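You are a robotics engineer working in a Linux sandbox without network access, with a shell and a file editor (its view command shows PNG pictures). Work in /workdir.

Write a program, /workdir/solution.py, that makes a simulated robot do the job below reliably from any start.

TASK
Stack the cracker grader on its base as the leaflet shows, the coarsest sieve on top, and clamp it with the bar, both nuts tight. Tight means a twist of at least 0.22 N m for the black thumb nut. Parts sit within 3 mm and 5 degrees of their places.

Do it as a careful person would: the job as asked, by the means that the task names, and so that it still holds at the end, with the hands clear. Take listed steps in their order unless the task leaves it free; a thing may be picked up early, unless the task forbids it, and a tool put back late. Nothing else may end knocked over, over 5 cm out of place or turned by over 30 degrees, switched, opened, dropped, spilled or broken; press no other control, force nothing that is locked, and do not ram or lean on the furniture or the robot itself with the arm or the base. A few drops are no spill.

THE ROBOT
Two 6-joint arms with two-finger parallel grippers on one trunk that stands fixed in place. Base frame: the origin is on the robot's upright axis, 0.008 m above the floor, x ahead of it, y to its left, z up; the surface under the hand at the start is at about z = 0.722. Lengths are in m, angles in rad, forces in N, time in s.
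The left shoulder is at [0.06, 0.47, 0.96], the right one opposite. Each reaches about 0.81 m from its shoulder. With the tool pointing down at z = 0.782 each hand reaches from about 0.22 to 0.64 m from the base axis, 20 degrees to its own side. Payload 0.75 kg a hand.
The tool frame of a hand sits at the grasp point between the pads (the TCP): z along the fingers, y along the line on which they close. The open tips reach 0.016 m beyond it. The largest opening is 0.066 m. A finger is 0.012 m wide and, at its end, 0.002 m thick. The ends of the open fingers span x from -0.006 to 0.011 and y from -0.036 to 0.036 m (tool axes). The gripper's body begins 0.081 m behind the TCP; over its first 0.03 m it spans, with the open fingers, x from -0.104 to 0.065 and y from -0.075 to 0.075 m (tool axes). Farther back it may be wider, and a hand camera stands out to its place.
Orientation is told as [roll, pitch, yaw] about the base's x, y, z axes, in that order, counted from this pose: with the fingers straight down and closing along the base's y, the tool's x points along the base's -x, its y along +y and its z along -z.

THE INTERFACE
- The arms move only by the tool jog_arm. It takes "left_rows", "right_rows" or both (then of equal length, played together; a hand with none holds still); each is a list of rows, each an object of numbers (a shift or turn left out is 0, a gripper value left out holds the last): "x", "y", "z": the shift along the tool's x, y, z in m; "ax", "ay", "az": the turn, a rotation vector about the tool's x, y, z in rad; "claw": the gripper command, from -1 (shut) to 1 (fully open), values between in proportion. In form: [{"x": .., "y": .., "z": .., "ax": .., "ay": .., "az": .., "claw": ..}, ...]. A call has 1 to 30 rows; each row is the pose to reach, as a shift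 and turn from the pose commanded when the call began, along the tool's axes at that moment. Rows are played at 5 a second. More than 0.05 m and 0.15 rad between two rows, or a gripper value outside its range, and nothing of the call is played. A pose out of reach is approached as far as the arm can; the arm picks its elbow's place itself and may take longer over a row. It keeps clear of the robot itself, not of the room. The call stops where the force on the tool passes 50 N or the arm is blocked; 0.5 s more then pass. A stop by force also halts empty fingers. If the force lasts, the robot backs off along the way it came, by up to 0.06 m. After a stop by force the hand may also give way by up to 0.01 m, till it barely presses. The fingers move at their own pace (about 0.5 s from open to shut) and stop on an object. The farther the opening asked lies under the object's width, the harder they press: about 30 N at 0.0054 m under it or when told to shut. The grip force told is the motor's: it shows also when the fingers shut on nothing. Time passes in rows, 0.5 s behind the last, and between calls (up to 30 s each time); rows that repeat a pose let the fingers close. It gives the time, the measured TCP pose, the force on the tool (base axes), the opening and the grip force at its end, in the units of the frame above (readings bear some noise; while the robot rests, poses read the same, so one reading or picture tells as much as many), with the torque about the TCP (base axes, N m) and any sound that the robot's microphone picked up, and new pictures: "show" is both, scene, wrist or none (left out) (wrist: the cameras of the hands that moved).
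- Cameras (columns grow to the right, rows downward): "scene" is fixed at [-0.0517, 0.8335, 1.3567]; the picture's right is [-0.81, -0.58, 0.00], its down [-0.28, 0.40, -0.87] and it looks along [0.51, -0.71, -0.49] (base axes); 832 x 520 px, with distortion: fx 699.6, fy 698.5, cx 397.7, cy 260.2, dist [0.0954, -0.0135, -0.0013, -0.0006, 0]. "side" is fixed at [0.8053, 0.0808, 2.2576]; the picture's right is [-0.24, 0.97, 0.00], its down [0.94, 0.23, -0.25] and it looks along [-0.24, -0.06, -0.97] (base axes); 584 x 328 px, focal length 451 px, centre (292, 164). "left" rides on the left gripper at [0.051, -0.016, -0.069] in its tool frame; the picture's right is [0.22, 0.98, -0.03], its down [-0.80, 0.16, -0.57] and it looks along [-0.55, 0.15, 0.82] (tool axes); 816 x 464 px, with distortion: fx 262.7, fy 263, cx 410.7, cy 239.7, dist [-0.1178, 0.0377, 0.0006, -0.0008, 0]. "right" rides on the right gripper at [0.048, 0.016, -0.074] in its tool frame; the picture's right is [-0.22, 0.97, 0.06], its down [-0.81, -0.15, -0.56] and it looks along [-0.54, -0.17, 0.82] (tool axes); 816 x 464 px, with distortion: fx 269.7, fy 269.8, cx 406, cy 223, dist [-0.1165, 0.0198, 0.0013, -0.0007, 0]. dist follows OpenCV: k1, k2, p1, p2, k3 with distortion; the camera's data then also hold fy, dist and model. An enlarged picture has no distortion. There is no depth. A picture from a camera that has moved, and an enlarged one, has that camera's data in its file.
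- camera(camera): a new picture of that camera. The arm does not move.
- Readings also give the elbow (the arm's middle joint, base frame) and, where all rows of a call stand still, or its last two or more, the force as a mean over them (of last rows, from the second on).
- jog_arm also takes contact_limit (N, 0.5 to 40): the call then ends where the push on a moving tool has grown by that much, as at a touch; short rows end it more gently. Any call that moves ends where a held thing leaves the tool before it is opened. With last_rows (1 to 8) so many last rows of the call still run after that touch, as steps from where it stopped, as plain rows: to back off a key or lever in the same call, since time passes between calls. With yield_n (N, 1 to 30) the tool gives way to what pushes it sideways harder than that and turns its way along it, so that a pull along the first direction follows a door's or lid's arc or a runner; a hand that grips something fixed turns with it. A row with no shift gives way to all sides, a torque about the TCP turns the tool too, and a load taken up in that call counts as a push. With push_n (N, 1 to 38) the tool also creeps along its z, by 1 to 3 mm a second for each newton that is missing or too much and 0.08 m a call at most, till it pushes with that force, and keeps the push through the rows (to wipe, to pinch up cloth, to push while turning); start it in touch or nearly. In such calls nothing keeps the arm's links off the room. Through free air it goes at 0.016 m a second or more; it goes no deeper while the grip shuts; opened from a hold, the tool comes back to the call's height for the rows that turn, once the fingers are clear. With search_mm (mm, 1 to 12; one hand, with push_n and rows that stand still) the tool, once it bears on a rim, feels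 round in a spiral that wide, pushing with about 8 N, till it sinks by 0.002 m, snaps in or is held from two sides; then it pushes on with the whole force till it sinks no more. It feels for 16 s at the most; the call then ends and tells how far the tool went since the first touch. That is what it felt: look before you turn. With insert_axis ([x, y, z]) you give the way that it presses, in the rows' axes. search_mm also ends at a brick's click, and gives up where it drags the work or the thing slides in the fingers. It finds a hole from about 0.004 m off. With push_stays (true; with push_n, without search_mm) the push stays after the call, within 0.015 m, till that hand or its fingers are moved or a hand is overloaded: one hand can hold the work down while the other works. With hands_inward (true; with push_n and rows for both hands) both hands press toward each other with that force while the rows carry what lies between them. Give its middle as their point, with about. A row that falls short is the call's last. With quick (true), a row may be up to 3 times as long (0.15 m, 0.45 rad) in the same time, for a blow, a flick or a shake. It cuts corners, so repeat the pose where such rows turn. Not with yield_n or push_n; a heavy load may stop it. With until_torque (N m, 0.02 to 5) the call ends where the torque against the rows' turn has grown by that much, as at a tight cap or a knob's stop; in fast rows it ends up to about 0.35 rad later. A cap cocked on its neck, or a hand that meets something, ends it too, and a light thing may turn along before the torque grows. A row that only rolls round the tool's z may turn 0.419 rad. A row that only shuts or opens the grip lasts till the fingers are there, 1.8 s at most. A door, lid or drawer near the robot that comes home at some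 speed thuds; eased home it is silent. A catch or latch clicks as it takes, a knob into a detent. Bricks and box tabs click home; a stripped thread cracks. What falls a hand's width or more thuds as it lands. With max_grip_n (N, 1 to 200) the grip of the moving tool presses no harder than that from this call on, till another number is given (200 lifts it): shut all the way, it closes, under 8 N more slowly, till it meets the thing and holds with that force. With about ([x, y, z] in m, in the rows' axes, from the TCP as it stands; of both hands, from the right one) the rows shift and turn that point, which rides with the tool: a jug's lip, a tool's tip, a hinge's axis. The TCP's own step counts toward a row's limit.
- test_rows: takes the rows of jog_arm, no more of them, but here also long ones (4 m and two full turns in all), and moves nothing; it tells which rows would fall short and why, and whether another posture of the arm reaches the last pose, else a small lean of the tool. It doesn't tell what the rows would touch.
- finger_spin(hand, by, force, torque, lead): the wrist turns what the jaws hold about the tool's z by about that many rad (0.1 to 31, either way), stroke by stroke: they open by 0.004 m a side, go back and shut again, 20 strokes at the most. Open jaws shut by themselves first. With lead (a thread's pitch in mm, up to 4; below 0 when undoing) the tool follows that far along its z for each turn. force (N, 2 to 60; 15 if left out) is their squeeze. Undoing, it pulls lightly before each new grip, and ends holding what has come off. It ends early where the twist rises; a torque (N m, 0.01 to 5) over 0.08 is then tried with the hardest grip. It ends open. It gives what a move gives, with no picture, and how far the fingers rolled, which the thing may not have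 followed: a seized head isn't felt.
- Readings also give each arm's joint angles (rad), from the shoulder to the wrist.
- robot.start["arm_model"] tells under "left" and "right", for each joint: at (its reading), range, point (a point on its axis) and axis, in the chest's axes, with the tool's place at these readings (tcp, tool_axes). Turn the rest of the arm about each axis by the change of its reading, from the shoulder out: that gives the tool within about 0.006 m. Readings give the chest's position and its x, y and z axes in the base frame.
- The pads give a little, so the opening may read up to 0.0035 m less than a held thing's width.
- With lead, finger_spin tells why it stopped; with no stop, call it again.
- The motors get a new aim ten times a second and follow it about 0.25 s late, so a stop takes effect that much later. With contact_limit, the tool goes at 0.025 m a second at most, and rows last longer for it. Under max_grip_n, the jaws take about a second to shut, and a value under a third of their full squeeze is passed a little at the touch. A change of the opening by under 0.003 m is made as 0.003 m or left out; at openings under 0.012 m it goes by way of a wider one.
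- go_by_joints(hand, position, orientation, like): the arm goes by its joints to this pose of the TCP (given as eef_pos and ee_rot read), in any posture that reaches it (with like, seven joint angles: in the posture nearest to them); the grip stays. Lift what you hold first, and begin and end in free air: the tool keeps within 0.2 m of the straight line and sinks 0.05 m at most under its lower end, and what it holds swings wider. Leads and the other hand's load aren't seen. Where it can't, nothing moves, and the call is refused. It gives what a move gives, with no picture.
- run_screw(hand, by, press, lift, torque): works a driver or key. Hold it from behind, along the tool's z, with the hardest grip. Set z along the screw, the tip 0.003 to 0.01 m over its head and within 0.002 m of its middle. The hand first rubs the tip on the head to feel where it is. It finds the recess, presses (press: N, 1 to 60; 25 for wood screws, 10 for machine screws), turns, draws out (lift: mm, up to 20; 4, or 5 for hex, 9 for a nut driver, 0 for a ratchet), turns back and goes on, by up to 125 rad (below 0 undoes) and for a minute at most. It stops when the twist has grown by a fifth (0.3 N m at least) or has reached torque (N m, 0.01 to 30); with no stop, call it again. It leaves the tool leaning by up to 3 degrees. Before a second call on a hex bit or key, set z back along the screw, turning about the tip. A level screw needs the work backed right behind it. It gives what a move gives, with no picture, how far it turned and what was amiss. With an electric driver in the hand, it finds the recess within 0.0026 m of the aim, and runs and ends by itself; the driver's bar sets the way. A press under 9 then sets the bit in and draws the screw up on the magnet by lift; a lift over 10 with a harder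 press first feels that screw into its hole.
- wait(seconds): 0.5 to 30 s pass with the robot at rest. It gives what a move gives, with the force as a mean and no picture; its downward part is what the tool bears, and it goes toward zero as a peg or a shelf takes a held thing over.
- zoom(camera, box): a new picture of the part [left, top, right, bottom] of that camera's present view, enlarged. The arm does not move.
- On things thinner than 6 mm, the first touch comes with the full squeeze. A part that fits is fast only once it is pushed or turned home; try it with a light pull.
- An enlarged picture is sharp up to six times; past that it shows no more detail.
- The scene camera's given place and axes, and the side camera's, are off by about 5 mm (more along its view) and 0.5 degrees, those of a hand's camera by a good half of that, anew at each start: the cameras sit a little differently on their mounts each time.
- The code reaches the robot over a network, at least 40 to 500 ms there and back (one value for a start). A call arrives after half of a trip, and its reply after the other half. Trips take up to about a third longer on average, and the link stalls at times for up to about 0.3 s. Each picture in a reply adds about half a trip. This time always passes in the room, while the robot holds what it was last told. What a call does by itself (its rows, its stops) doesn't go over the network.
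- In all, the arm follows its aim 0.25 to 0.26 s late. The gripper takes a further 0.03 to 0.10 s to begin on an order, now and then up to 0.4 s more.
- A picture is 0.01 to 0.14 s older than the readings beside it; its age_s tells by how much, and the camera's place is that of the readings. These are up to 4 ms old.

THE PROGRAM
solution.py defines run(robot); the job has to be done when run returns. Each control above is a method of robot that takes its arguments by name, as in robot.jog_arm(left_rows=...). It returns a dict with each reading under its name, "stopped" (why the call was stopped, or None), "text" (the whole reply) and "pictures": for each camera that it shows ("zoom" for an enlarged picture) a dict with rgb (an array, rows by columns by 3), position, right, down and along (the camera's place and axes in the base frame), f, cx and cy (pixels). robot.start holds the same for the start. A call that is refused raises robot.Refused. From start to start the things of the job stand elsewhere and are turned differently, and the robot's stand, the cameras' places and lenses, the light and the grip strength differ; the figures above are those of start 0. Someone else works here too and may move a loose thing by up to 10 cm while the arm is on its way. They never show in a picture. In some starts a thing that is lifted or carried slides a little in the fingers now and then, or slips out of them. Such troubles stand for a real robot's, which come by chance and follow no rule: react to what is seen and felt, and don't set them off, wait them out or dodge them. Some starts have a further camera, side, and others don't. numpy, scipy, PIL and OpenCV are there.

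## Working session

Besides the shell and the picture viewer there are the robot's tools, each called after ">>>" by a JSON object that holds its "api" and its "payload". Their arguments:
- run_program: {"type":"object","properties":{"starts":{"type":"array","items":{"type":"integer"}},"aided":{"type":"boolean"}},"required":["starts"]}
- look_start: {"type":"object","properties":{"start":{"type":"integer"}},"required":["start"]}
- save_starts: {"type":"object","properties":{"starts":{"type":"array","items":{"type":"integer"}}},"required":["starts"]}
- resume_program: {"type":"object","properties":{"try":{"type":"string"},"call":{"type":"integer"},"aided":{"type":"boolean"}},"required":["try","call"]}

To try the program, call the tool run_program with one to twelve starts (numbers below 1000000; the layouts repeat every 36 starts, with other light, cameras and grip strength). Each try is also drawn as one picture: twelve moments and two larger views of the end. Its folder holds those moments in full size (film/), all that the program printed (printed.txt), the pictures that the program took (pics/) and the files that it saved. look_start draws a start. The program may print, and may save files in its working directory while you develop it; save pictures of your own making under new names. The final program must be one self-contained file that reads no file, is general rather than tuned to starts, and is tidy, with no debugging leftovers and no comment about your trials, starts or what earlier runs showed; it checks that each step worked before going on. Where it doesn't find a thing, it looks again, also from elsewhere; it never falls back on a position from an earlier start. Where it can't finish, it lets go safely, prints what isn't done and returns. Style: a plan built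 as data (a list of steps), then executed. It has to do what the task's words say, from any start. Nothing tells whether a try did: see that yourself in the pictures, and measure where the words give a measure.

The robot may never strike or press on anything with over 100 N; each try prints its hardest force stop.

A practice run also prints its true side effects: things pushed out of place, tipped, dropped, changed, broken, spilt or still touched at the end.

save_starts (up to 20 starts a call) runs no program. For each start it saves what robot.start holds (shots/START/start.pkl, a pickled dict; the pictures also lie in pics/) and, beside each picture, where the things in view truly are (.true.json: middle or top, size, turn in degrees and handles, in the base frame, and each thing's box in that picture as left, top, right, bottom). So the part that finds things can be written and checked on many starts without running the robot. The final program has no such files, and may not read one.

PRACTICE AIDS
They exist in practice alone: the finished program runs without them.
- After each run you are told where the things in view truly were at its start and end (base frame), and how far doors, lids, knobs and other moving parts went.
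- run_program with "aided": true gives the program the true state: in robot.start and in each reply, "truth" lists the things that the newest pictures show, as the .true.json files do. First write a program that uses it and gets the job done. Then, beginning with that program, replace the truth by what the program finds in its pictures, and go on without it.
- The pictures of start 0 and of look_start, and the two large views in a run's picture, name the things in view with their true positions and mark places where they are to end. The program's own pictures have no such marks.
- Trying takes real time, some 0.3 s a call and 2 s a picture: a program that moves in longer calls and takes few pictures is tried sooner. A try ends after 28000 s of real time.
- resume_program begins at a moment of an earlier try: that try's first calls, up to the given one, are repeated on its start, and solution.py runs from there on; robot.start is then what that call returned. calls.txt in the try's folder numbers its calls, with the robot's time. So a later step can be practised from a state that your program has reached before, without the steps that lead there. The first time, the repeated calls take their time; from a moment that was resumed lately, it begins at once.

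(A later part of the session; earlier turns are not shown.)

View /tmp/m2.png

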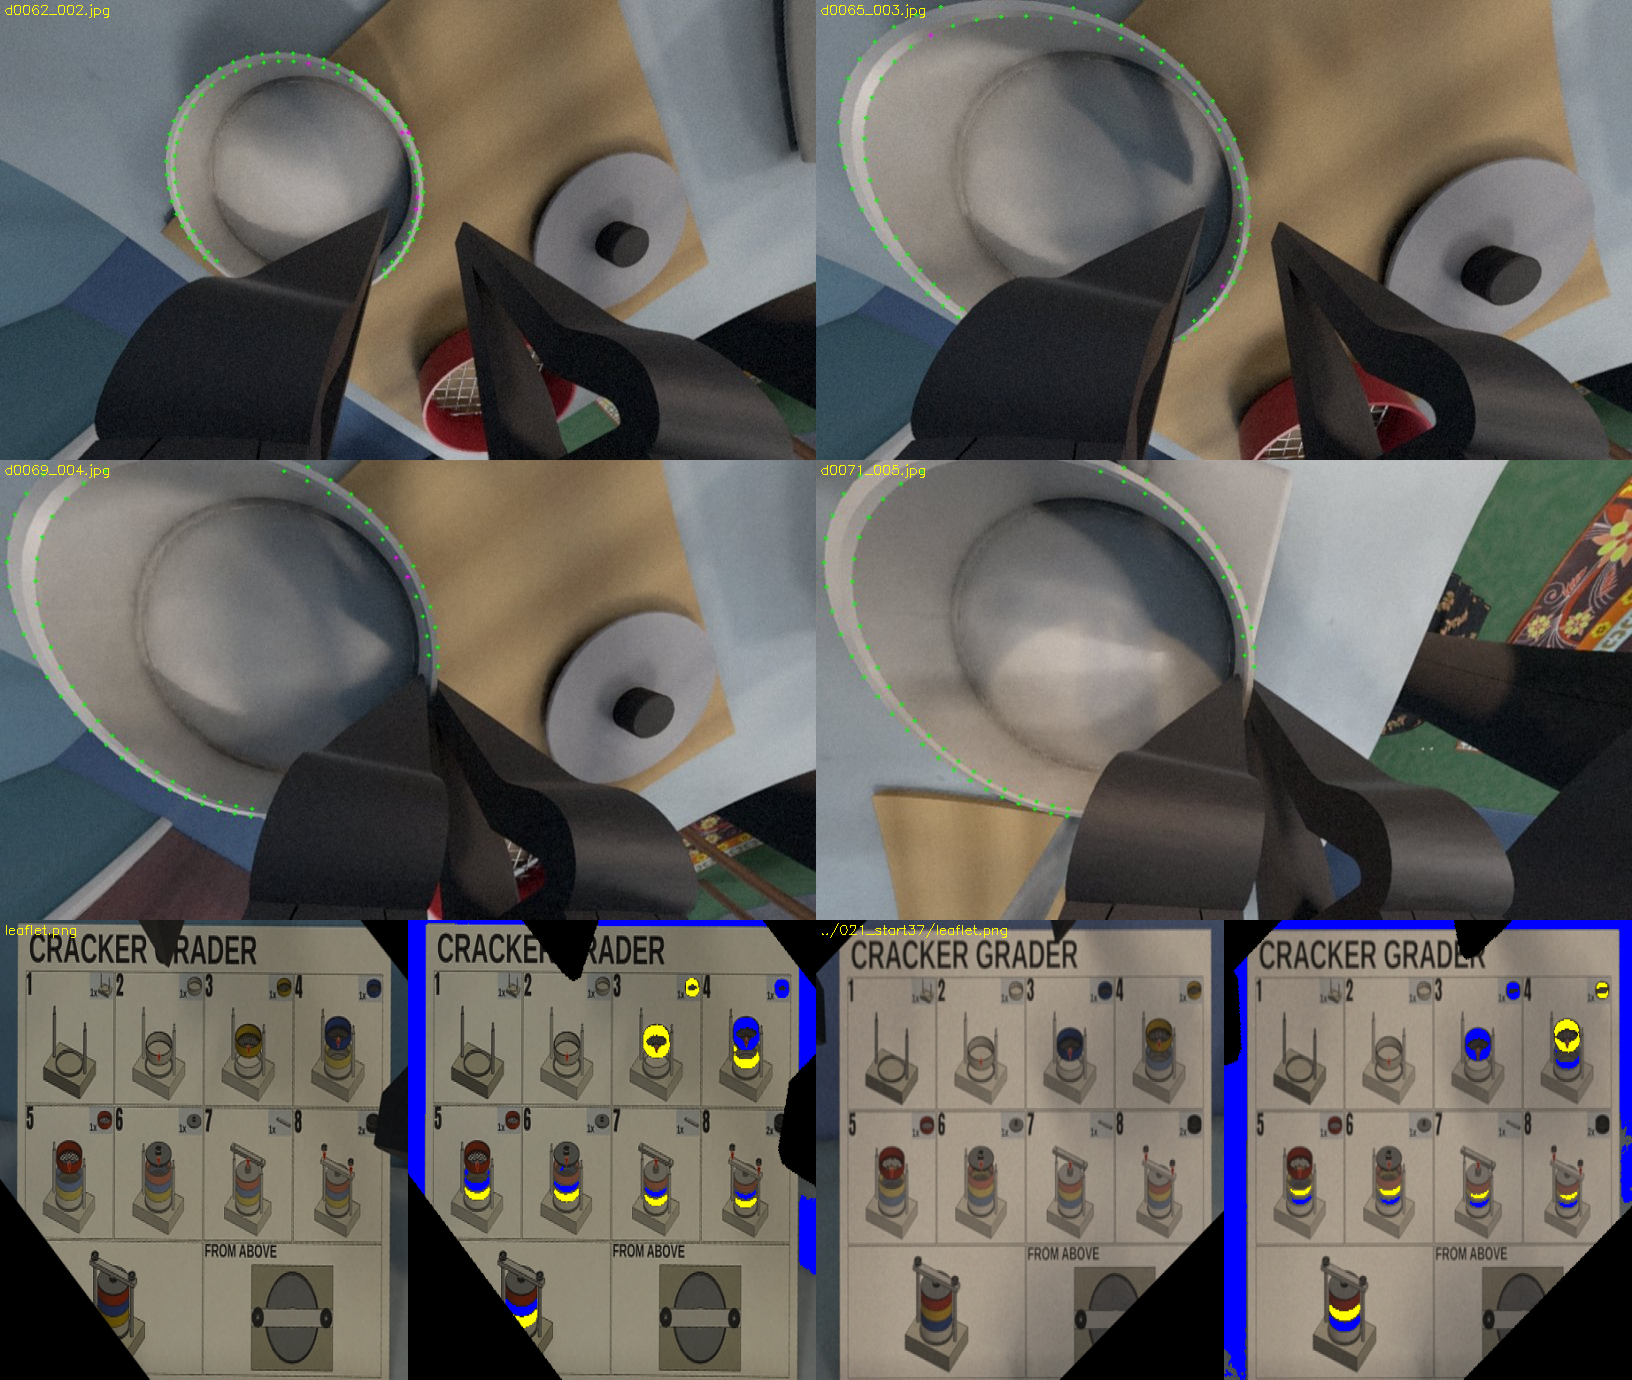

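>>> {"api": "run_program", "payload": {"starts": [0,37], "aided": true}}

```text
start 0: the program ran to its end; ended at 1588 s after 776 calls; force stops 0; side effects: none; picture: runs/022_start0/film.png
truly, at the start (base frame, m): grader base middle [0.515, 0.011, 0.819], turned -88.0 degrees; crumb pan middle [0.645, 0.369, 0.746], turned 26.0 degrees; medium sieve middle [0.663, -0.345, 0.746], turned -64.0 degrees; fine sieve middle [0.576, -0.206, 0.746], turned 24.0 degrees; coarse sieve middle [0.446, 0.375, 0.746], turned -43.0 degrees; grader lid middle [0.492, 0.241, 0.742], turned 132.0 degrees; clamp bar middle [0.423, -0.293, 0.735], turned 115.0 degrees; black thumb nut middle [0.466, -0.213, 0.735], turned 38.0 degrees; black thumb nut middle [0.509, -0.338, 0.735], turned -80.0 degrees; grader parts board middle [0.531, -0.286, 0.725], turned -79.0 degrees
truly, at the end (base frame, m): grader base middle [0.48, 0.016, 0.819], turned -116.0 degrees; crumb pan middle [0.48, 0.015, 0.781], turned -42.0 degrees; medium sieve middle [0.48, 0.015, 0.808], turned -63.0 degrees; fine sieve middle [0.481, 0.015, 0.834], turned 2.0 degrees; coarse sieve middle [0.482, 0.015, 0.861], turned 6.0 degrees; grader lid middle [0.483, 0.015, 0.883], turned 17.0 degrees; clamp bar middle [0.481, 0.015, 0.901], turned 64.0 degrees; black thumb nut middle [0.515, 0.087, 0.913], turned 4.0 degrees; black thumb nut middle [0.509, -0.338, 0.735], turned -80.0 degrees; brown mailer left front ear middle [0.423, -0.58, 0.723], turned to -0.0 degrees (shut 90.0, open 0.0); brown mailer left inner wall middle [0.518, -0.531, 0.723], turned to 0.0 degrees (shut 90.0, open 0.0); brown mailer left wall top middle [0.514, -0.56, 0.723], turned to 0.0 degrees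 (shut 90.0, open 0.0); brown mailer left outer wall middle [0.51, -0.589, 0.723], turned to 0.0 degrees (shut 90.0, open 0.0); brown mailer front wall middle [0.406, -0.701, 0.723], turned to 0.0 degrees (shut 90.0, open 0.0); grader parts board middle [0.544, 0.318, 0.725], turned -90.0 degrees; brown mailer middle [0.493, -0.713, 0.723], turned -98.0 degrees
truly, parts that move: brown mailer left front ear turns from 90 (shut) to 0 (open) degrees: -0 at the start, -0 to -0 on the way, -0 at the end; brown mailer left inner wall turns from 90 (shut) to 0 (open) degrees: 0 at the start, 0 to 0 on the way, 0 at the end; brown mailer left wall top turns from 90 (shut) to 0 (open) degrees: 0 at the start, 0 to 0 on the way, 0 at the end; brown mailer left outer wall turns from 90 (shut) to 0 (open) degrees: 0 at the start, 0 to 0 on the way, 0 at the end; brown mailer front wall turns from 90 (shut) to 0 (open) degrees: 0 at the start, 0 to 0 on the way, 0 at the end; brown mailer left back ear turns from 90 (shut) to 0 (open) degrees: 0 at the start, 0 to 0 on the way, 0 at the end; brown mailer left lid wing turns from 90 (shut) to 0 (open) degrees: 0 at the start, 0 to 0 on the way, 0 at the end

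start 37: the program ran to its end; ended at 1598 s after 707 calls; force stops 0; side effects: none; picture: runs/022_start37/film.png
truly, at the start (base frame, m): grader base middle [0.441, 0.096, 0.843], turned 91.0 degrees; crumb pan middle [0.678, 0.444, 0.758], turned -178.0 degrees; fine sieve middle [0.615, -0.31, 0.76], turned -11.0 degrees; medium sieve middle [0.439, 0.44, 0.76], turned 63.0 degrees; coarse sieve middle [0.471, 0.294, 0.76], turned 176.0 degrees; grader lid middle [0.534, -0.111, 0.756], turned -6.0 degrees; clamp bar middle [0.384, -0.177, 0.748], turned 89.0 degrees; black thumb nut middle [0.499, -0.208, 0.749], turned 95.0 degrees; black thumb nut middle [0.44, -0.222, 0.749], turned 175.0 degrees; grader parts board middle [0.517, 0.373, 0.737], turned -85.0 degrees; grader parts board middle [0.482, -0.18, 0.737], turned -92.0 degrees; grader leaflet middle [0.792, 0.043, 0.866], turned -95.0 degrees
truly, at the end (base frame, m): grader base middle [0.438, 0.087, 0.843], turned 88.0 degrees; crumb pan middle [0.439, 0.086, 0.8], turned 149.0 degrees; fine sieve middle [0.439, 0.086, 0.83], turned 10.0 degrees; medium sieve middle [0.439, 0.085, 0.86], turned 148.0 degrees; coarse sieve middle [0.439, 0.084, 0.89], turned -108.0 degrees; grader lid middle [0.439, 0.084, 0.915], turned 60.0 degrees; clamp bar middle [0.437, 0.087, 0.936], turned -92.0 degrees; black thumb nut middle [0.442, 0.176, 0.949], turned 49.0 degrees; black thumb nut middle [0.445, -0.219, 0.749], turned -175.0 degrees; brown mailer front wall middle [0.399, -0.584, 0.735], turned to 0.0 degrees (shut 90.0, open 0.0); brown mailer left front ear middle [0.478, -0.491, 0.735], turned to -0.0 degrees (shut 90.0, open 0.0); brown mailer right front ear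 middle [0.322, -0.679, 0.735], turned to -0.0 degrees (shut 90.0, open 0.0); brown mailer middle [0.467, -0.64, 0.735], turned -130.0 degrees; brown mailer left outer wall middle [0.547, -0.544, 0.735], turned to 0.0 degrees (shut 90.0, open 0.0); grader parts board middle [0.517, 0.373, 0.737], turned -85.0 degrees; brown mailer left wall top middle [0.566, -0.521, 0.735], turned to 0.0 degrees (shut 90.0, open 0.0)
truly, parts that move: brown mailer front wall turns from 90 (shut) to 0 (open) degrees: 0 at the start, 0 to 0 on the way, 0 at the end; brown mailer left front ear turns from 90 (shut) to 0 (open) degrees: -0 at the start, -0 to -0 on the way, -0 at the end; brown mailer right front ear turns from 90 (shut) to 0 (open) degrees: -0 at the start, -0 to -0 on the way, -0 at the end; brown mailer left outer wall turns from 90 (shut) to 0 (open) degrees: 0 at the start, 0 to 0 on the way, 0 at the end; brown mailer left wall top turns from 90 (shut) to 0 (open) degrees: 0 at the start, 0 to 0 on the way, 0 at the end; brown mailer right outer wall turns from 90 (shut) to 0 (open) degrees: 0 at the start, 0 to 0 on the way, 0 at the end; brown mailer left inner wall turns from 90 (shut) to 0 (open) degrees: 0 at the start, 0 to 0 on the way, 0 at the end; brown mailer left back ear turns from 90 (shut) to 0 (open) degrees: 0 at the start, 0 to 0 on the way, 0 at the end
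```

```bash
cd /workdir; dev/lg 022_start0 | awk '/^STEP 5/,/^STEP 12/' | cut -c1-190 | grep -v -E " rec " | head -90; dev/lg 022_start0 | tail -3
```

```text
STEP 5 set the pan on the base 59 152 cpu 70
 59 152 take pan left effort 0.67 lean 15
 70 168 around pan [-0. -0.7 0.7 2.1 5.5 0.4]
 71 169 shut 2.1
 80 183 gauge pan [0.62 0.86] base [0.99 0.56 0.37 -0.77] part [1.7 -0.2 0.2 2.8 3.3 -0. ] miss [0.7 -1.2 13.3 3.2 4.7 0. ]
 81 185 settled [0.5 -0.1 -0.2 2.2 -0.3 0.3]
 82 186 down [0.7 -1.1 -0. -4.1 -4.2 4.2]
 84 186 gauge pan [0.76 0.94] base [-0.35 -0.8 0.39 -0.14] part [-0.4 -0.4 0.7 4.9 -5.1 -0. ] miss [0.6 -0.7 0.3 1.2 -9.7 -0. ]
 89 190 gauge pan [0.8 0.91] base [-0.2 -0.4 0.3 1.2] part [-0.5 0.3 -1.2 3.9 10.9 0. ] miss [-0.3 0. -1.1 5.4 3. 0. ]
 89 190 fitted pan T(515 11 781 y-15 t0) T(515 11 819 y-88 t0 s0.946)
STEP 6 set the first sieve on the pan 89 190 cpu 72
 89 190 take medium sieve right effort 0.91 lean 22
 97 208 around medium sieve [0.3 0.3 0.3 2.5 2.3 -2.7]
 98 210 shut 1.8
 108 232 gauge medium sieve [0.84 0.95] base [-0.6 1.3 0.1 -3.5] part [1.2 0.5 -2.5 -7.3 -4.7 -0. ] miss [3.5 0.9 12.4 -4.7 -6.8 -0. ]
 112 236 settled [-0.5 -0.5 0.3 3.9 0.5 -2.1]
 113 237 down [1.9 0.6 0.9 2.5 -5.9 2. ]
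 115 237 gauge medium sieve [0.86 0.95] base [-0.02 0.01 -0.03 -0.83] part [-0.1 -0.4 1. -11.2 6.8 0. ] miss [1.8 0.2 1.9 -8.8 1.3 -0. ]
 120 241 gauge medium sieve [0.87 0.94] base [0.1 0.1 0. -1.1] part [-2.7 1.5 -3.1 7.5 -5.8 -0. ] miss [-1.2 1.5 -1.1 -2.5 -2.6 -0. ]
 120 241 fitted medium sieve T(514 13 808 y-36 t0) T(515 11 819 y-88 t0 s0.946)
STEP 7 set the second sieve on the first 120 241 cpu 74
 120 241 take fine sieve right effort 0.69 lean 22
 135 265 around fine sieve [-0.3 -0.1 -0.2 -8.3 6.7 2. ]
 136 266 shut 2.3
 144 278 gauge fine sieve [0.78 0.95] base [0.5 -0.6 0.1 5.2] part [0.2 0.5 -1.5 -3.9 -7.1 -0. ] miss [-1. 0.5 11. -7.1 -4.6 -0. ]
 145 279 settled [-0.5 -0.4 -0.2 -5.2 -2.2 -2.4]
 146 281 down [-0.1 0.4 -1. 2.9 3.1 -2.7]
 148 281 gauge fine sieve [0.83 0.92] base [0.09 0.12 0.1 -0.04] part [0.2 0.4 0.7 -2.1 -15. -0.1] miss [0.1 0.7 -0.4 0.4 -11.7 -0.1]
 153 285 gauge fine sieve [0.78 0.96] base [-0.3 0.3 0.1 -2.6] part [-0.4 0. -0.5 -2.8 9.6 0. ] miss [-0.3 0. -0.9 -2.1 -1. -0. ]
 153 285 fitted fine sieve T(515 11 834 y30 t0) T(515 11 819 y-88 t0 s0.946)
STEP 8 set the coarse sieve on top 153 285 cpu 76
 153 285 take coarse sieve left effort 0.39 lean 22
 167 300 around coarse sieve [-1.5 -0.6 0.4 -1.5 16.6 -2.4]
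 168 302 shut 1.7
 179 329 gauge coarse sieve [0.79 0.94] base [-0.15 -0.27 -0. -0.19] part [-0.1 -0.4 0.4 5.3 4.4 0. ] miss [-1.4 0.6 11.5 8.9 7.1 0.1]
 181 332 settled [-0.1 0.6 -0.7 0.4 -0.2 4.2]
 182 333 down [0.5 -1.6 -0.5 -5. -5.4 -5.3]
 184 333 gauge coarse sieve [0.82 0.91] base [-0.09 -0.12 0.21 -0.43] part [0.2 0.1 0.9 1.6 -3.6 0. ] miss [0.7 -1.4 0.3 -2.9 -10. -0. ]
 189 337 gauge coarse sieve [0.82 0.92] base [-0.26 -0.13 0.39 -0.22] part [-0.1 -0.1 -0.3 5.1 11.8 0. ] miss [0.6 -1.3 -0.4 3.3 -0.9 0. ]
 189 337 fitted coarse sieve T(516 11 861 y34 t0) T(515 11 819 y-88 t0 s0.946)
STEP 9 put the lid on 189 337 cpu 78
 189 337 take lid left effort 0.66 lean 30
 199 352 around lid [-0.7 0.1 -0.2 1.2 3.6 -0.8]
 200 352 shut 27.0
 209 368 gauge lid [0.9 0.83] base [-0.3 -0.2 0.1 1.7] part [1. -0.6 -0.2 7.8 -3.4 0. ] miss [0.8 1.5 11.8 17.3 2.5 -0. ]
 211 371 settled [0.2 -0.1 -1.1 -1.8 -0.9 -1.9]
 212 372 down [0.1 -0.4 -0.4 -5.8 -1.9 2.2]
 214 372 gauge lid [0.88 0.9 ] base [-0. 0.01 0.01 0.29] part [0. -0. 0.8 -2.3 4.1 -0. ] miss [0.1 -0.5 0.4 -8.3 2.2 -0. ]
 219 376 gauge lid [0.88 0.92] base [0.04 -0.16 0.09 0.44] part [0.9 -0.3 -1.8 16.3 -11.1 0.1] miss [-0.1 -0.5 -1.2 7.7 -3.8 -0. ]
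 219 376 fitted lid T(516 11 883 y44 t0) T(515 11 819 y-88 t0 s0.946)
STEP 10 lay the bar over the studs 219 376 cpu 82
 223 382 relay? direct 2.75 best 2.75 None
 223 382 take bar right effort 2.75 lean 45
 229 395 around bar [0.5 -0. 0.6 0.6 -2.8 1.7]
 230 396 shut 23.9
 241 424 gauge bar [0.79 0.92] base [-0.1 -0.8 -0.4 -3.1] part [-0.1 0.1 -1.2 -3.4 -8.4 3.5] miss [-0.9 0.3 24.8 -7.7 -4.5 9. ]
 256 437 settled [1.4 -0.3 1.7 1.5 -2.3 -0.1]
 257 438 down [1.7 2.1 18.5 16. -4.3 -7. ]
 259 438 gauge bar [0.75 0.96] base [-0.8 -0.3 -0.1 -11.4] part [-0.1 -0. 0.4 0.4 -0.7 2.3] miss [2.4 2.4 19.1 16. -5.1 6.6]
 269 466 gauge bar [0.97 0.94] base [1. 1.3 -0.4 14.6] part [-0.6 0.2 0. -0.1 6.1 -3.1] miss [-1.3 -1.1 27.8 5. 0.6 -14.4]
 284 480 settled [0.9 1.1 -0.6 -0.4 -5. -0.6]
 285 481 down [0.3 -0.4 14.9 3.7 -2.1 -2.7]
 286 483 down [0.2 -0. 1.1 2.3 -8.1 -2.8]
 288 483 gauge bar [0.93 0.96] base [0. -0.2 -0.3 -2.1] part [0.6 -0.4 -0.6 -11.7 -4.8 1.6] miss [0.7 -0.2 0.8 -9.7 -13.5 0.9]
 293 486 gauge bar [0.96 0.97] base [0.01 -0.06 -0. -0.73] part [-0. -0. -0.9 11. 21.1 1. ] miss [0.7 -0.1 -0.1 0.9 7.1 2.6]
 293 486 fitted bar T(516 11 901 y92 t0) T(515 11 819 y-88 t0 s0.946)
STEP 11 start the first nut 293 486 cpu 93
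 297 493 relay? direct inf best 2.36 [0.42 -0.1 0.73]
 297 493 take nut right effort 0.17 lean 8
 309 518 around nut [-0.6 0.4 0.2 -9.8 3. 0.9]
 310 519 shut 27.0
 319 541 lower 6 [2.4 2.3 6.9 6.9 -7.7 -1.1]
 320 542 lower 1 [2.2 1.6 1.7 5.3 -7.1 -0.6]
 321 543 lower -4 [2. 1.5 -3.2 5.9 -4.9 -1.9]
 322 544 lower -9 [2.4 2.3 -3.7 7.2 -7.9 3.8]
 325 547 set down [418.5 -100.8 725.6] T(419 -103 728 y117 t0)
 328 552 found nut [418.7 -102. 723.4] 0.0 T(419 -103 728 y117 t0)
 328 552 take nut left effort 3.10 lean 38
 335 564 around nut [0.4 0.1 -0.9 1.2 -2.4 2.8]
 336 565 shut 26.9
 349 602 gauge nut [0.83 0.98] base [-0.83 -0.06 -0.5 0.08] part [0. -0.3 1.3 -5.7 2.1 -0. ] miss [0.6 -0.2 12.4 -11.4 3.2 0. ]
 356 609 settled [-0. -0.1 -0.6 10.2 2.3 2.6]
 357 610 down [0.4 -0.3 1.6 -5.2 -10.3 -4.2]
 359 610 gauge nut [0.66 0.97] base [1.3 -0.3 -0.3 3.6] part [0.1 0.1 -0.1 -7.6 -6.3 -0. ] miss [-0.5 0.1 1.7 -12.8 -16.7 -0.2]
 368 638 gauge nut [0.87 0.98] base [-0.3 0.5 0.3 -1.8] part [-0.5 -0.1 0. 2.1 7.6 -0. ] miss [-1.1 -0.9 10.1 -10. 7.2 0.1]
 370 640 settled [0.4 0.2 0.3 3.7 -3. -3. ]
 371 641 down [0.4 -0.4 1. 3.1 -5.7 -1.8]
 373 641 gauge nut [0.65 0.97] base [0.86 -0.35 -0.14 0.71] part [0.2 0. -0.2 -5.3 1.5 0. ] miss [-0.1 0.2 0.8 -2.9 -3.9 -0. ]
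 373 641 wrench left sweep 50 lean 38 gap 8.5
 374 645 swing 0.87 left 36.8 open 27.0 T 0.06 0.06 [0. 1. 1.6] T(515 91 920 y119 t0)
GAVE UP
real time 1725.7246115207672 cpu 141.319793056
776 1588.0 s jog_arm
```

```bash
cd /workdir && dev/lg 022_start0 | awk '/^STEP 12/,0' | cut -c1-170 | head -120
```

```text
STEP 12 tighten the first nut 385 666 cpu 101
 389 676 rec nut 1 [0.07 0.79 -0.94 0. 0. 0. ] out 0.46 match 0.91 black
 392 680 rec nut 1 [-0.17 -0.27 -0.25 0. 0. 0. ] out 0.41 match 0.94 black
 392 680 around nut [0.4 0.4 0.2 -1.4 1.3 -2.8]
 392 680 wrench left sweep 60 lean 23 gap 7.0
 393 683 swing 1.05 left 42.9 open 27.0 T 0.18 0.21 [0.08 0.46 -0.33] T(515 91 920 y-71 t0)
 394 686 swing 0.00 left 42.9 open 38.0 T -0.01 -0.05 [0.4 1.5 -0.5] T(515 91 920 y-71 t0)
 395 690 swing 1.05 left 41.8 open 26.9 T 0.14 0.21 [1. 1.4 -0.8] T(516 91 920 y-131 t0)
 396 693 swing 0.00 left 41.8 open 37.9 T -0.04 -0.06 [0.38 0.28 0.19] T(516 91 920 y-131 t0)
 397 697 swing 1.05 left 40.8 open 27.0 T 0.17 0.21 [0.51 0.83 -0.02] T(515 91 919 y170 t0)
 398 700 swing 0.00 left 40.8 open 38.0 T 0.02 0.03 [-0.53 -0.77 -0.82] T(515 91 919 y170 t0)
 399 703 swing 1.05 left 39.7 open 26.9 T 0.14 0.17 [0.2 0.5 -1.2] T(515 91 919 y109 t0)
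 400 707 swing 0.00 left 39.7 open 37.9 T -0.02 -0.06 [0.9 0.76 0.58] T(515 91 919 y109 t0)
 401 710 swing 1.05 left 38.7 open 26.9 T 0.18 0.22 [0.24 0.73 0.05] T(515 92 919 y50 t0)
 402 714 swing 0.00 left 38.7 open 37.9 T -0.02 -0.04 [0.38 0.01 -0.11] T(515 92 919 y50 t0)
 403 717 swing 1.05 left 37.6 open 26.9 T 0.17 0.20 [-0.11 0.67 -0.43] T(515 92 919 y-10 t0)
 404 721 swing 0.00 left 37.6 open 37.9 T -0.03 -0.05 [0.14 0.04 -0.06] T(515 92 919 y-10 t0)
 405 724 swing 1.05 left 36.6 open 26.9 T 0.14 0.17 [-0.15 0.54 -0.73] T(515 92 919 y-70 t0)
 406 727 swing 0.00 left 36.6 open 37.9 T -0.02 -0.04 [0.63 -0.31 0.37] T(515 92 919 y-70 t0)
 407 731 swing 1.05 left 35.5 open 26.9 T 0.15 0.16 [-0.51 0.19 0.17] T(515 92 918 y-130 t0)
 408 734 swing 0.00 left 35.5 open 37.9 T -0.02 -0.02 [-0.59 -0.22 0.16] T(515 92 918 y-130 t0)
 409 738 swing 1.05 left 34.5 open 26.9 T 0.12 0.15 [-0.48 0.91 -0.37] T(515 92 918 y170 t0)
 410 741 swing 0.00 left 34.5 open 37.9 T 0.01 0.01 [-0.23 -0.79 -0.53] T(515 92 918 y170 t0)
 411 744 swing 1.05 left 33.4 open 26.9 T 0.16 0.16 [-0.97 0.16 -0.7 ] T(515 92 918 y110 t0)
 412 748 swing 0.00 left 33.4 open 37.9 T -0.02 -0.03 [0.03 0.06 0.36] T(514 92 918 y110 t0)
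 413 751 swing 1.05 left 32.4 open 26.9 T 0.15 0.16 [-0.85 0.27 -0.24] T(515 92 918 y49 t0)
 414 754 swing 0.00 left 32.4 open 37.9 T -0.04 -0.06 [0.13 0.26 0.04] T(515 92 918 y49 t0)
 415 758 swing 1.05 left 31.3 open 27.0 T 0.16 0.18 [-0.94 0.68 -0.43] T(514 92 918 y-11 t0)
 416 761 swing 0.00 left 31.3 open 38.0 T -0.04 -0.05 [0.05 -0.28 -0.12] T(514 92 918 y-11 t0)
 417 764 swing 1.05 left 30.3 open 27.0 T 0.16 0.18 [-0.87 0.74 -0.35] T(514 92 917 y-71 t0)
 418 768 swing 0.00 left 30.3 open 38.0 T 0.00 -0.02 [0.06 -0.01 -0.23] T(514 92 917 y-71 t0)
 419 771 swing 1.05 left 29.2 open 27.0 T 0.15 0.16 [-1.3 0.6 -0.5] T(514 92 917 y-131 t0)
 420 774 swing 0.00 left 29.2 open 38.0 T -0.05 -0.06 [-0.46 0.09 -0.17] T(514 92 917 y-131 t0)
 421 778 swing 1.05 left 28.2 open 27.0 T 0.16 0.18 [-0.88 0.73 -0.76] T(514 93 917 y169 t0)
 422 781 swing 0.00 left 28.2 open 38.0 T -0.01 -0.03 [0.34 0.09 0.77] T(514 93 917 y169 t0)
 423 784 swing 1.05 left 27.2 open 27.0 T 0.13 0.13 [-1.1 0.2 0.4] T(514 93 917 y108 t0)
 424 788 swing 0.00 left 27.2 open 38.0 T -0.02 -0.03 [-0.14 0.56 -0.72] T(514 93 917 y108 t0)
 425 792 swing 1.05 left 26.1 open 27.0 T 0.13 0.14 [-0.61 0.38 -0.53] T(515 93 917 y48 t0)
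 426 795 swing 0.00 left 26.1 open 38.0 T -0.01 -0.03 [0.26 0.04 -0.18] T(515 93 917 y48 t0)
 427 798 swing 1.05 left 25.1 open 27.1 T 0.11 0.14 [-0.42 0.92 -0.46] T(515 93 916 y-13 t0)
 428 802 swing 0.00 left 25.1 open 38.1 T 0.02 0.02 [-0.19 -0.61 0.25] T(515 93 916 y-13 t0)
 429 805 swing 1.05 left 24.0 open 27.1 T 0.14 0.15 [-0.92 0.36 0.03] T(515 93 916 y-73 t0)
 430 809 swing 0.00 left 24.0 open 38.1 T -0.01 -0.02 [0.08 -0.17 0.38] T(515 93 916 y-73 t0)
 431 812 swing 1.05 left 23.0 open 27.1 T 0.17 0.19 [-0.99 0.9 0.05] T(514 93 916 y-133 t0)
 432 815 swing 0.00 left 23.0 open 38.1 T 0.00 -0.02 [0.51 -0.14 0.33] T(514 93 916 y-133 t0)
 433 819 swing 1.05 left 21.9 open 27.1 T 0.16 0.16 [-1.7 0.4 0.1] T(514 93 916 y167 t0)
 434 822 swing 0.00 left 21.9 open 38.1 T -0.02 -0.03 [-0.43 0.37 -0.09] T(514 93 916 y167 t0)
 435 825 swing 1.05 left 20.9 open 27.1 T 0.14 0.18 [-0.5 1.2 -0.3] T(515 93 916 y107 t0)
 436 829 swing 0.00 left 20.9 open 38.1 T -0.01 -0.03 [0.57 -0.23 -0.05] T(515 93 916 y107 t0)
 437 832 swing 1.05 left 19.8 open 27.1 T 0.13 0.14 [-0.95 0.41 -0.38] T(515 93 916 y47 t0)
 438 836 swing 0.00 left 19.8 open 38.1 T -0.05 -0.07 [-0.25 0.79 0.39] T(515 93 916 y47 t0)
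 439 839 swing 1.05 left 18.8 open 27.1 T 0.18 0.24 [-0.5 2. 0. ] T(515 93 915 y-14 t0)
 440 843 swing 0.00 left 18.8 open 38.1 T 0.00 -0.00 [-0.55 -0.02 -0.11] T(515 93 915 y-14 t0)
 441 846 swing 1.05 left 17.7 open 27.1 T 0.11 0.16 [-0.7 1.5 -0.5] T(515 94 915 y-74 t0)
 442 850 swing 0.00 left 17.7 open 38.1 T -0.01 -0.03 [0.06 0.27 0.21] T(515 94 915 y-74 t0)
 443 853 swing 1.05 left 16.7 open 27.2 T 0.12 0.14 [-0.8 1. 0. ] T(515 93 915 y-135 t0)
 444 856 swing 0.00 left 16.7 open 38.2 T -0.05 -0.06 [0.37 -0.38 -0.22] T(515 93 915 y-135 t0)
 445 860 swing 1.05 left 15.6 open 27.2 T 0.16 0.15 [-1.5 0.3 -0.5] T(514 93 915 y165 t0)
 446 863 swing 0.00 left 15.6 open 38.2 T -0.01 -0.02 [0.23 -0.47 -0.11] T(514 93 915 y165 t0)
 447 866 swing 1.05 left 14.6 open 27.2 T 0.14 0.15 [-1.1 0.3 -0.1] T(515 94 915 y105 t0)
 448 870 swing 0.00 left 14.6 open 37.2 T 0.00 -0.02 [-0.63 0.57 0.35] T(515 94 915 y104 t0)
 449 873 swing 1.05 left 13.5 open 27.2 T 0.15 0.20 [-0.7 1.7 -0.1] T(515 93 914 y44 t0)
 450 877 swing 0.00 left 13.5 open 37.2 T -0.02 -0.03 [0.26 -0.2 0.35] T(515 93 914 y43 t0)
 451 880 swing 1.05 left 12.5 open 27.2 T 0.16 0.18 [-0.72 0.72 -0.01] T(515 93 914 y-17 t0)
 452 883 swing 0.00 left 12.5 open 37.2 T 0.00 -0.00 [-0.29 -0.34 -0.09] T(515 93 914 y-17 t0)
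 453 887 swing 1.05 left 11.4 open 27.2 T 0.14 0.15 [-1.3 0.8 -0.6] T(515 93 914 y-78 t0)
 454 890 swing 0.00 left 11.4 open 37.2 T -0.01 -0.02 [-0.22 0.11 -0.15] T(515 93 914 y-78 t0)
 455 894 swing 1.05 left 10.4 open 27.2 T 0.15 0.19 [-0.8 1.5 -0.4] T(515 94 914 y-138 t0)
 456 897 swing 0.00 left 10.4 open 37.2 T 0.00 -0.02 [-0. 0.32 -0.17] T(515 94 914 y-139 t0)
 457 900 swing 1.05 left 9.4 open 27.3 T 0.16 0.20 [-0.4 1.3 -0.5] T(515 94 914 y161 t0)
 458 904 swing 0.00 left 9.4 open 37.2 T -0.02 -0.03 [0.32 -0.58 -0.14] T(515 94 914 y161 t0)
 459 907 swing 1.05 left 8.3 open 27.2 T 0.14 0.17 [-0.59 0.86 -0.41] T(515 94 913 y100 t0)
 460 911 swing 0.00 left 8.3 open 37.2 T -0.06 -0.09 [0.51 0.31 -0.04] T(515 94 913 y100 t0)
 461 914 swing 1.05 left 7.3 open 27.3 T 0.82 0.91 [1.6 1.7 -0.6] T(517 94 913 y44 t0)
 462 918 swing 0.00 left 7.3 open 37.3 T -0.05 -0.07 [0.15 0.26 -0.56] T(517 94 913 y43 t0)
 463 921 swing 1.05 left 6.2 open 26.9 T 0.63 0.86 [4.8 5.5 -0.6] T(519 94 913 y25 t0)
 464 925 swing 0.00 left 6.2 open 37.8 T -0.05 -0.06 [0.03 -0. 0.39] T(519 94 913 y24 t0)
 465 926 swing 0.21 left 6.0 open 26.6 T 0.78 0.80 [1.2 0.2 0.1] T(518 90 913 y18 t0)
 466 928 swing 0.51 left 5.7 open 26.8 T 0.84 0.82 [-0.8 -1.7 -0.1] T(515 87 913 y4 t0)
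 467 930 swing 0.21 left 5.7 open 37.8 T -0.06 -0.09 [0.07 0.54 -0.5 ] T(515 87 913 y4 t0)
 468 932 swing 0.51 left 5.7 open 37.8 T 0.06 0.06 [-0.36 -0.27 0.53] T(515 87 913 y4 t0)
 468 932 twist 0.75
 478 958 rec base 3 [2.5 -0.4 0.4 -4.2 -2.1 2.7] out 0.06 match 0.41 pale
 478 958 rec base 3 [1. 12.9 -0.4 6.4 -1. -53.9] out 0.11 match 0.41 pale
 528 1060 rec lid 22 [-1. 4.9 0.5 0. 0. 0. ] out 0.01 match 0.38 pale
 528 1060 rec lid 22 [-2. 3.4 1.4 0. 0. 0. ] out 0.06 match 0.35 black
 528 1060 rec lid 22 [0.29 0.99 0.33 0. 0. 0. ] out 0.04 match 0.34 black
 528 1060 rec lid 22 [0.09 0.73 0.03 0. 0. 0. ] out 0.02 match 0.38 black
 528 1060 rec lid 22 [-0.5 -2.5 -0.3 0. 0. 0. ] out 0.02 match 0.31 black
Trouble at 'tighten the first nut': the base is not to be seen
 539 1089 rec base 3 [1.7 -1. 0. -4.3 -3.8 -7.7] out 0.06 match 0.42 pale
 539 1089 rec base 3 [3.3 11.9 0.4 3.6 -6. -30.1] out 0.13 match 0.44 pale
 589 1191 rec lid 22 [3.4 1.6 -0.9 0. 0. 0. ] out 0.03 match 0.43 black
 589 1191 rec lid 22 [0.3 -4.4 1.3 0. 0. 0. ] out 0.05 match 0.48 black
 589 1191 rec lid 22 [-1.3 -3.5 1. 0. 0. 0. ] out 0.07 match 0.52 black
 589 1191 rec lid 22 [3.2 -1.6 0.8 0. 0. 0. ] out 0.02 match 0.45 black
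 589 1191 rec lid 22 [7.5 -0.4 -0.2 0. 0. 0. ] out 0.00 match 0.44 black
 589 1191 rec lid 22 [0.3 2.1 -0.4 0. 0. 0. ] out 0.03 match 0.45 black
 589 1191 rec lid 22 [0.1 -1.1 -1. 0. 0. 0. ] out -0.00 match 0.41 black
Trouble at 'tighten the first nut': the base is not to be seen
 600 1220 rec base 3 [2.3 0.1 0.6 1.4 -4.2 -1.9] out 0.06 match 0.42 pale
 600 1220 rec base 3 [2.6 11.3 0.4 1.6 -2. -30.8] out 0.13 match 0.45 pale
 649 1320 rec lid 22 [1.3 1.5 -0.2 0. 0. 0. ] out 0.04 match 0.46 black
 649 1320 rec lid 22 [2.2 1.2 0.3 0. 0. 0. ] out 0.02 match 0.40 pale
 649 1320 rec lid 22 [-2.3 -3.6 0.2 0. 0. 0. ] out 0.05 match 0.43 black
 649 1320 rec lid 22 [0.28 0.65 0.37 0. 0. 0. ] out 0.02 match 0.40 black
 649 1320 rec lid 22 [2.9 -3. -0.6 0. 0. 0. ] out 0.03 match 0.42 pale
Trouble at 'tighten the first nut': the base is not to be seen
 660 1348 rec base 3 [0.9 -1.6 1.3 -2.9 -2.2 -6.9] out 0.06 match 0.42 pale
 660 1348 rec base 3 [3.2 11.4 0.5 -0.2 -3.9 -28.5] out 0.12 match 0.44 pale
 709 1449 rec lid 22 [3.1 3. -0.8 0. 0. 0. ] out 0.03 match 0.47 black
 709 1449 rec lid 22 [-0.21 -0.39 0.57 0. 0. 0. ] out 0.04 match 0.38 black
Trouble at 'tighten the first nut': the base is not to be seen
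 720 1476 rec base 3 [2.4 0.2 0.9 0.3 -2.6 -2.7] out 0.07 match 0.42 pale
 720 1476 rec base 3 [2.3 12. -0.1 2.6 -4.1 -42.5] out 0.12 match 0.43 pale
 770 1578 rec lid 22 [-2.4 -1.7 -0.8 0. 0. 0. ] out 0.03 match 0.50 black
 770 1578 rec lid 22 [-1.6 2.7 -0.3 0. 0. 0. ] out 0.06 match 0.54 pale
 770 1578 rec lid 22 [-0.1 -1.6 -1. 0. 0. 0. ] out 0.01 match 0.43 black
Trouble at 'tighten the first nut': the base is not to be seen
GAVE UP
```

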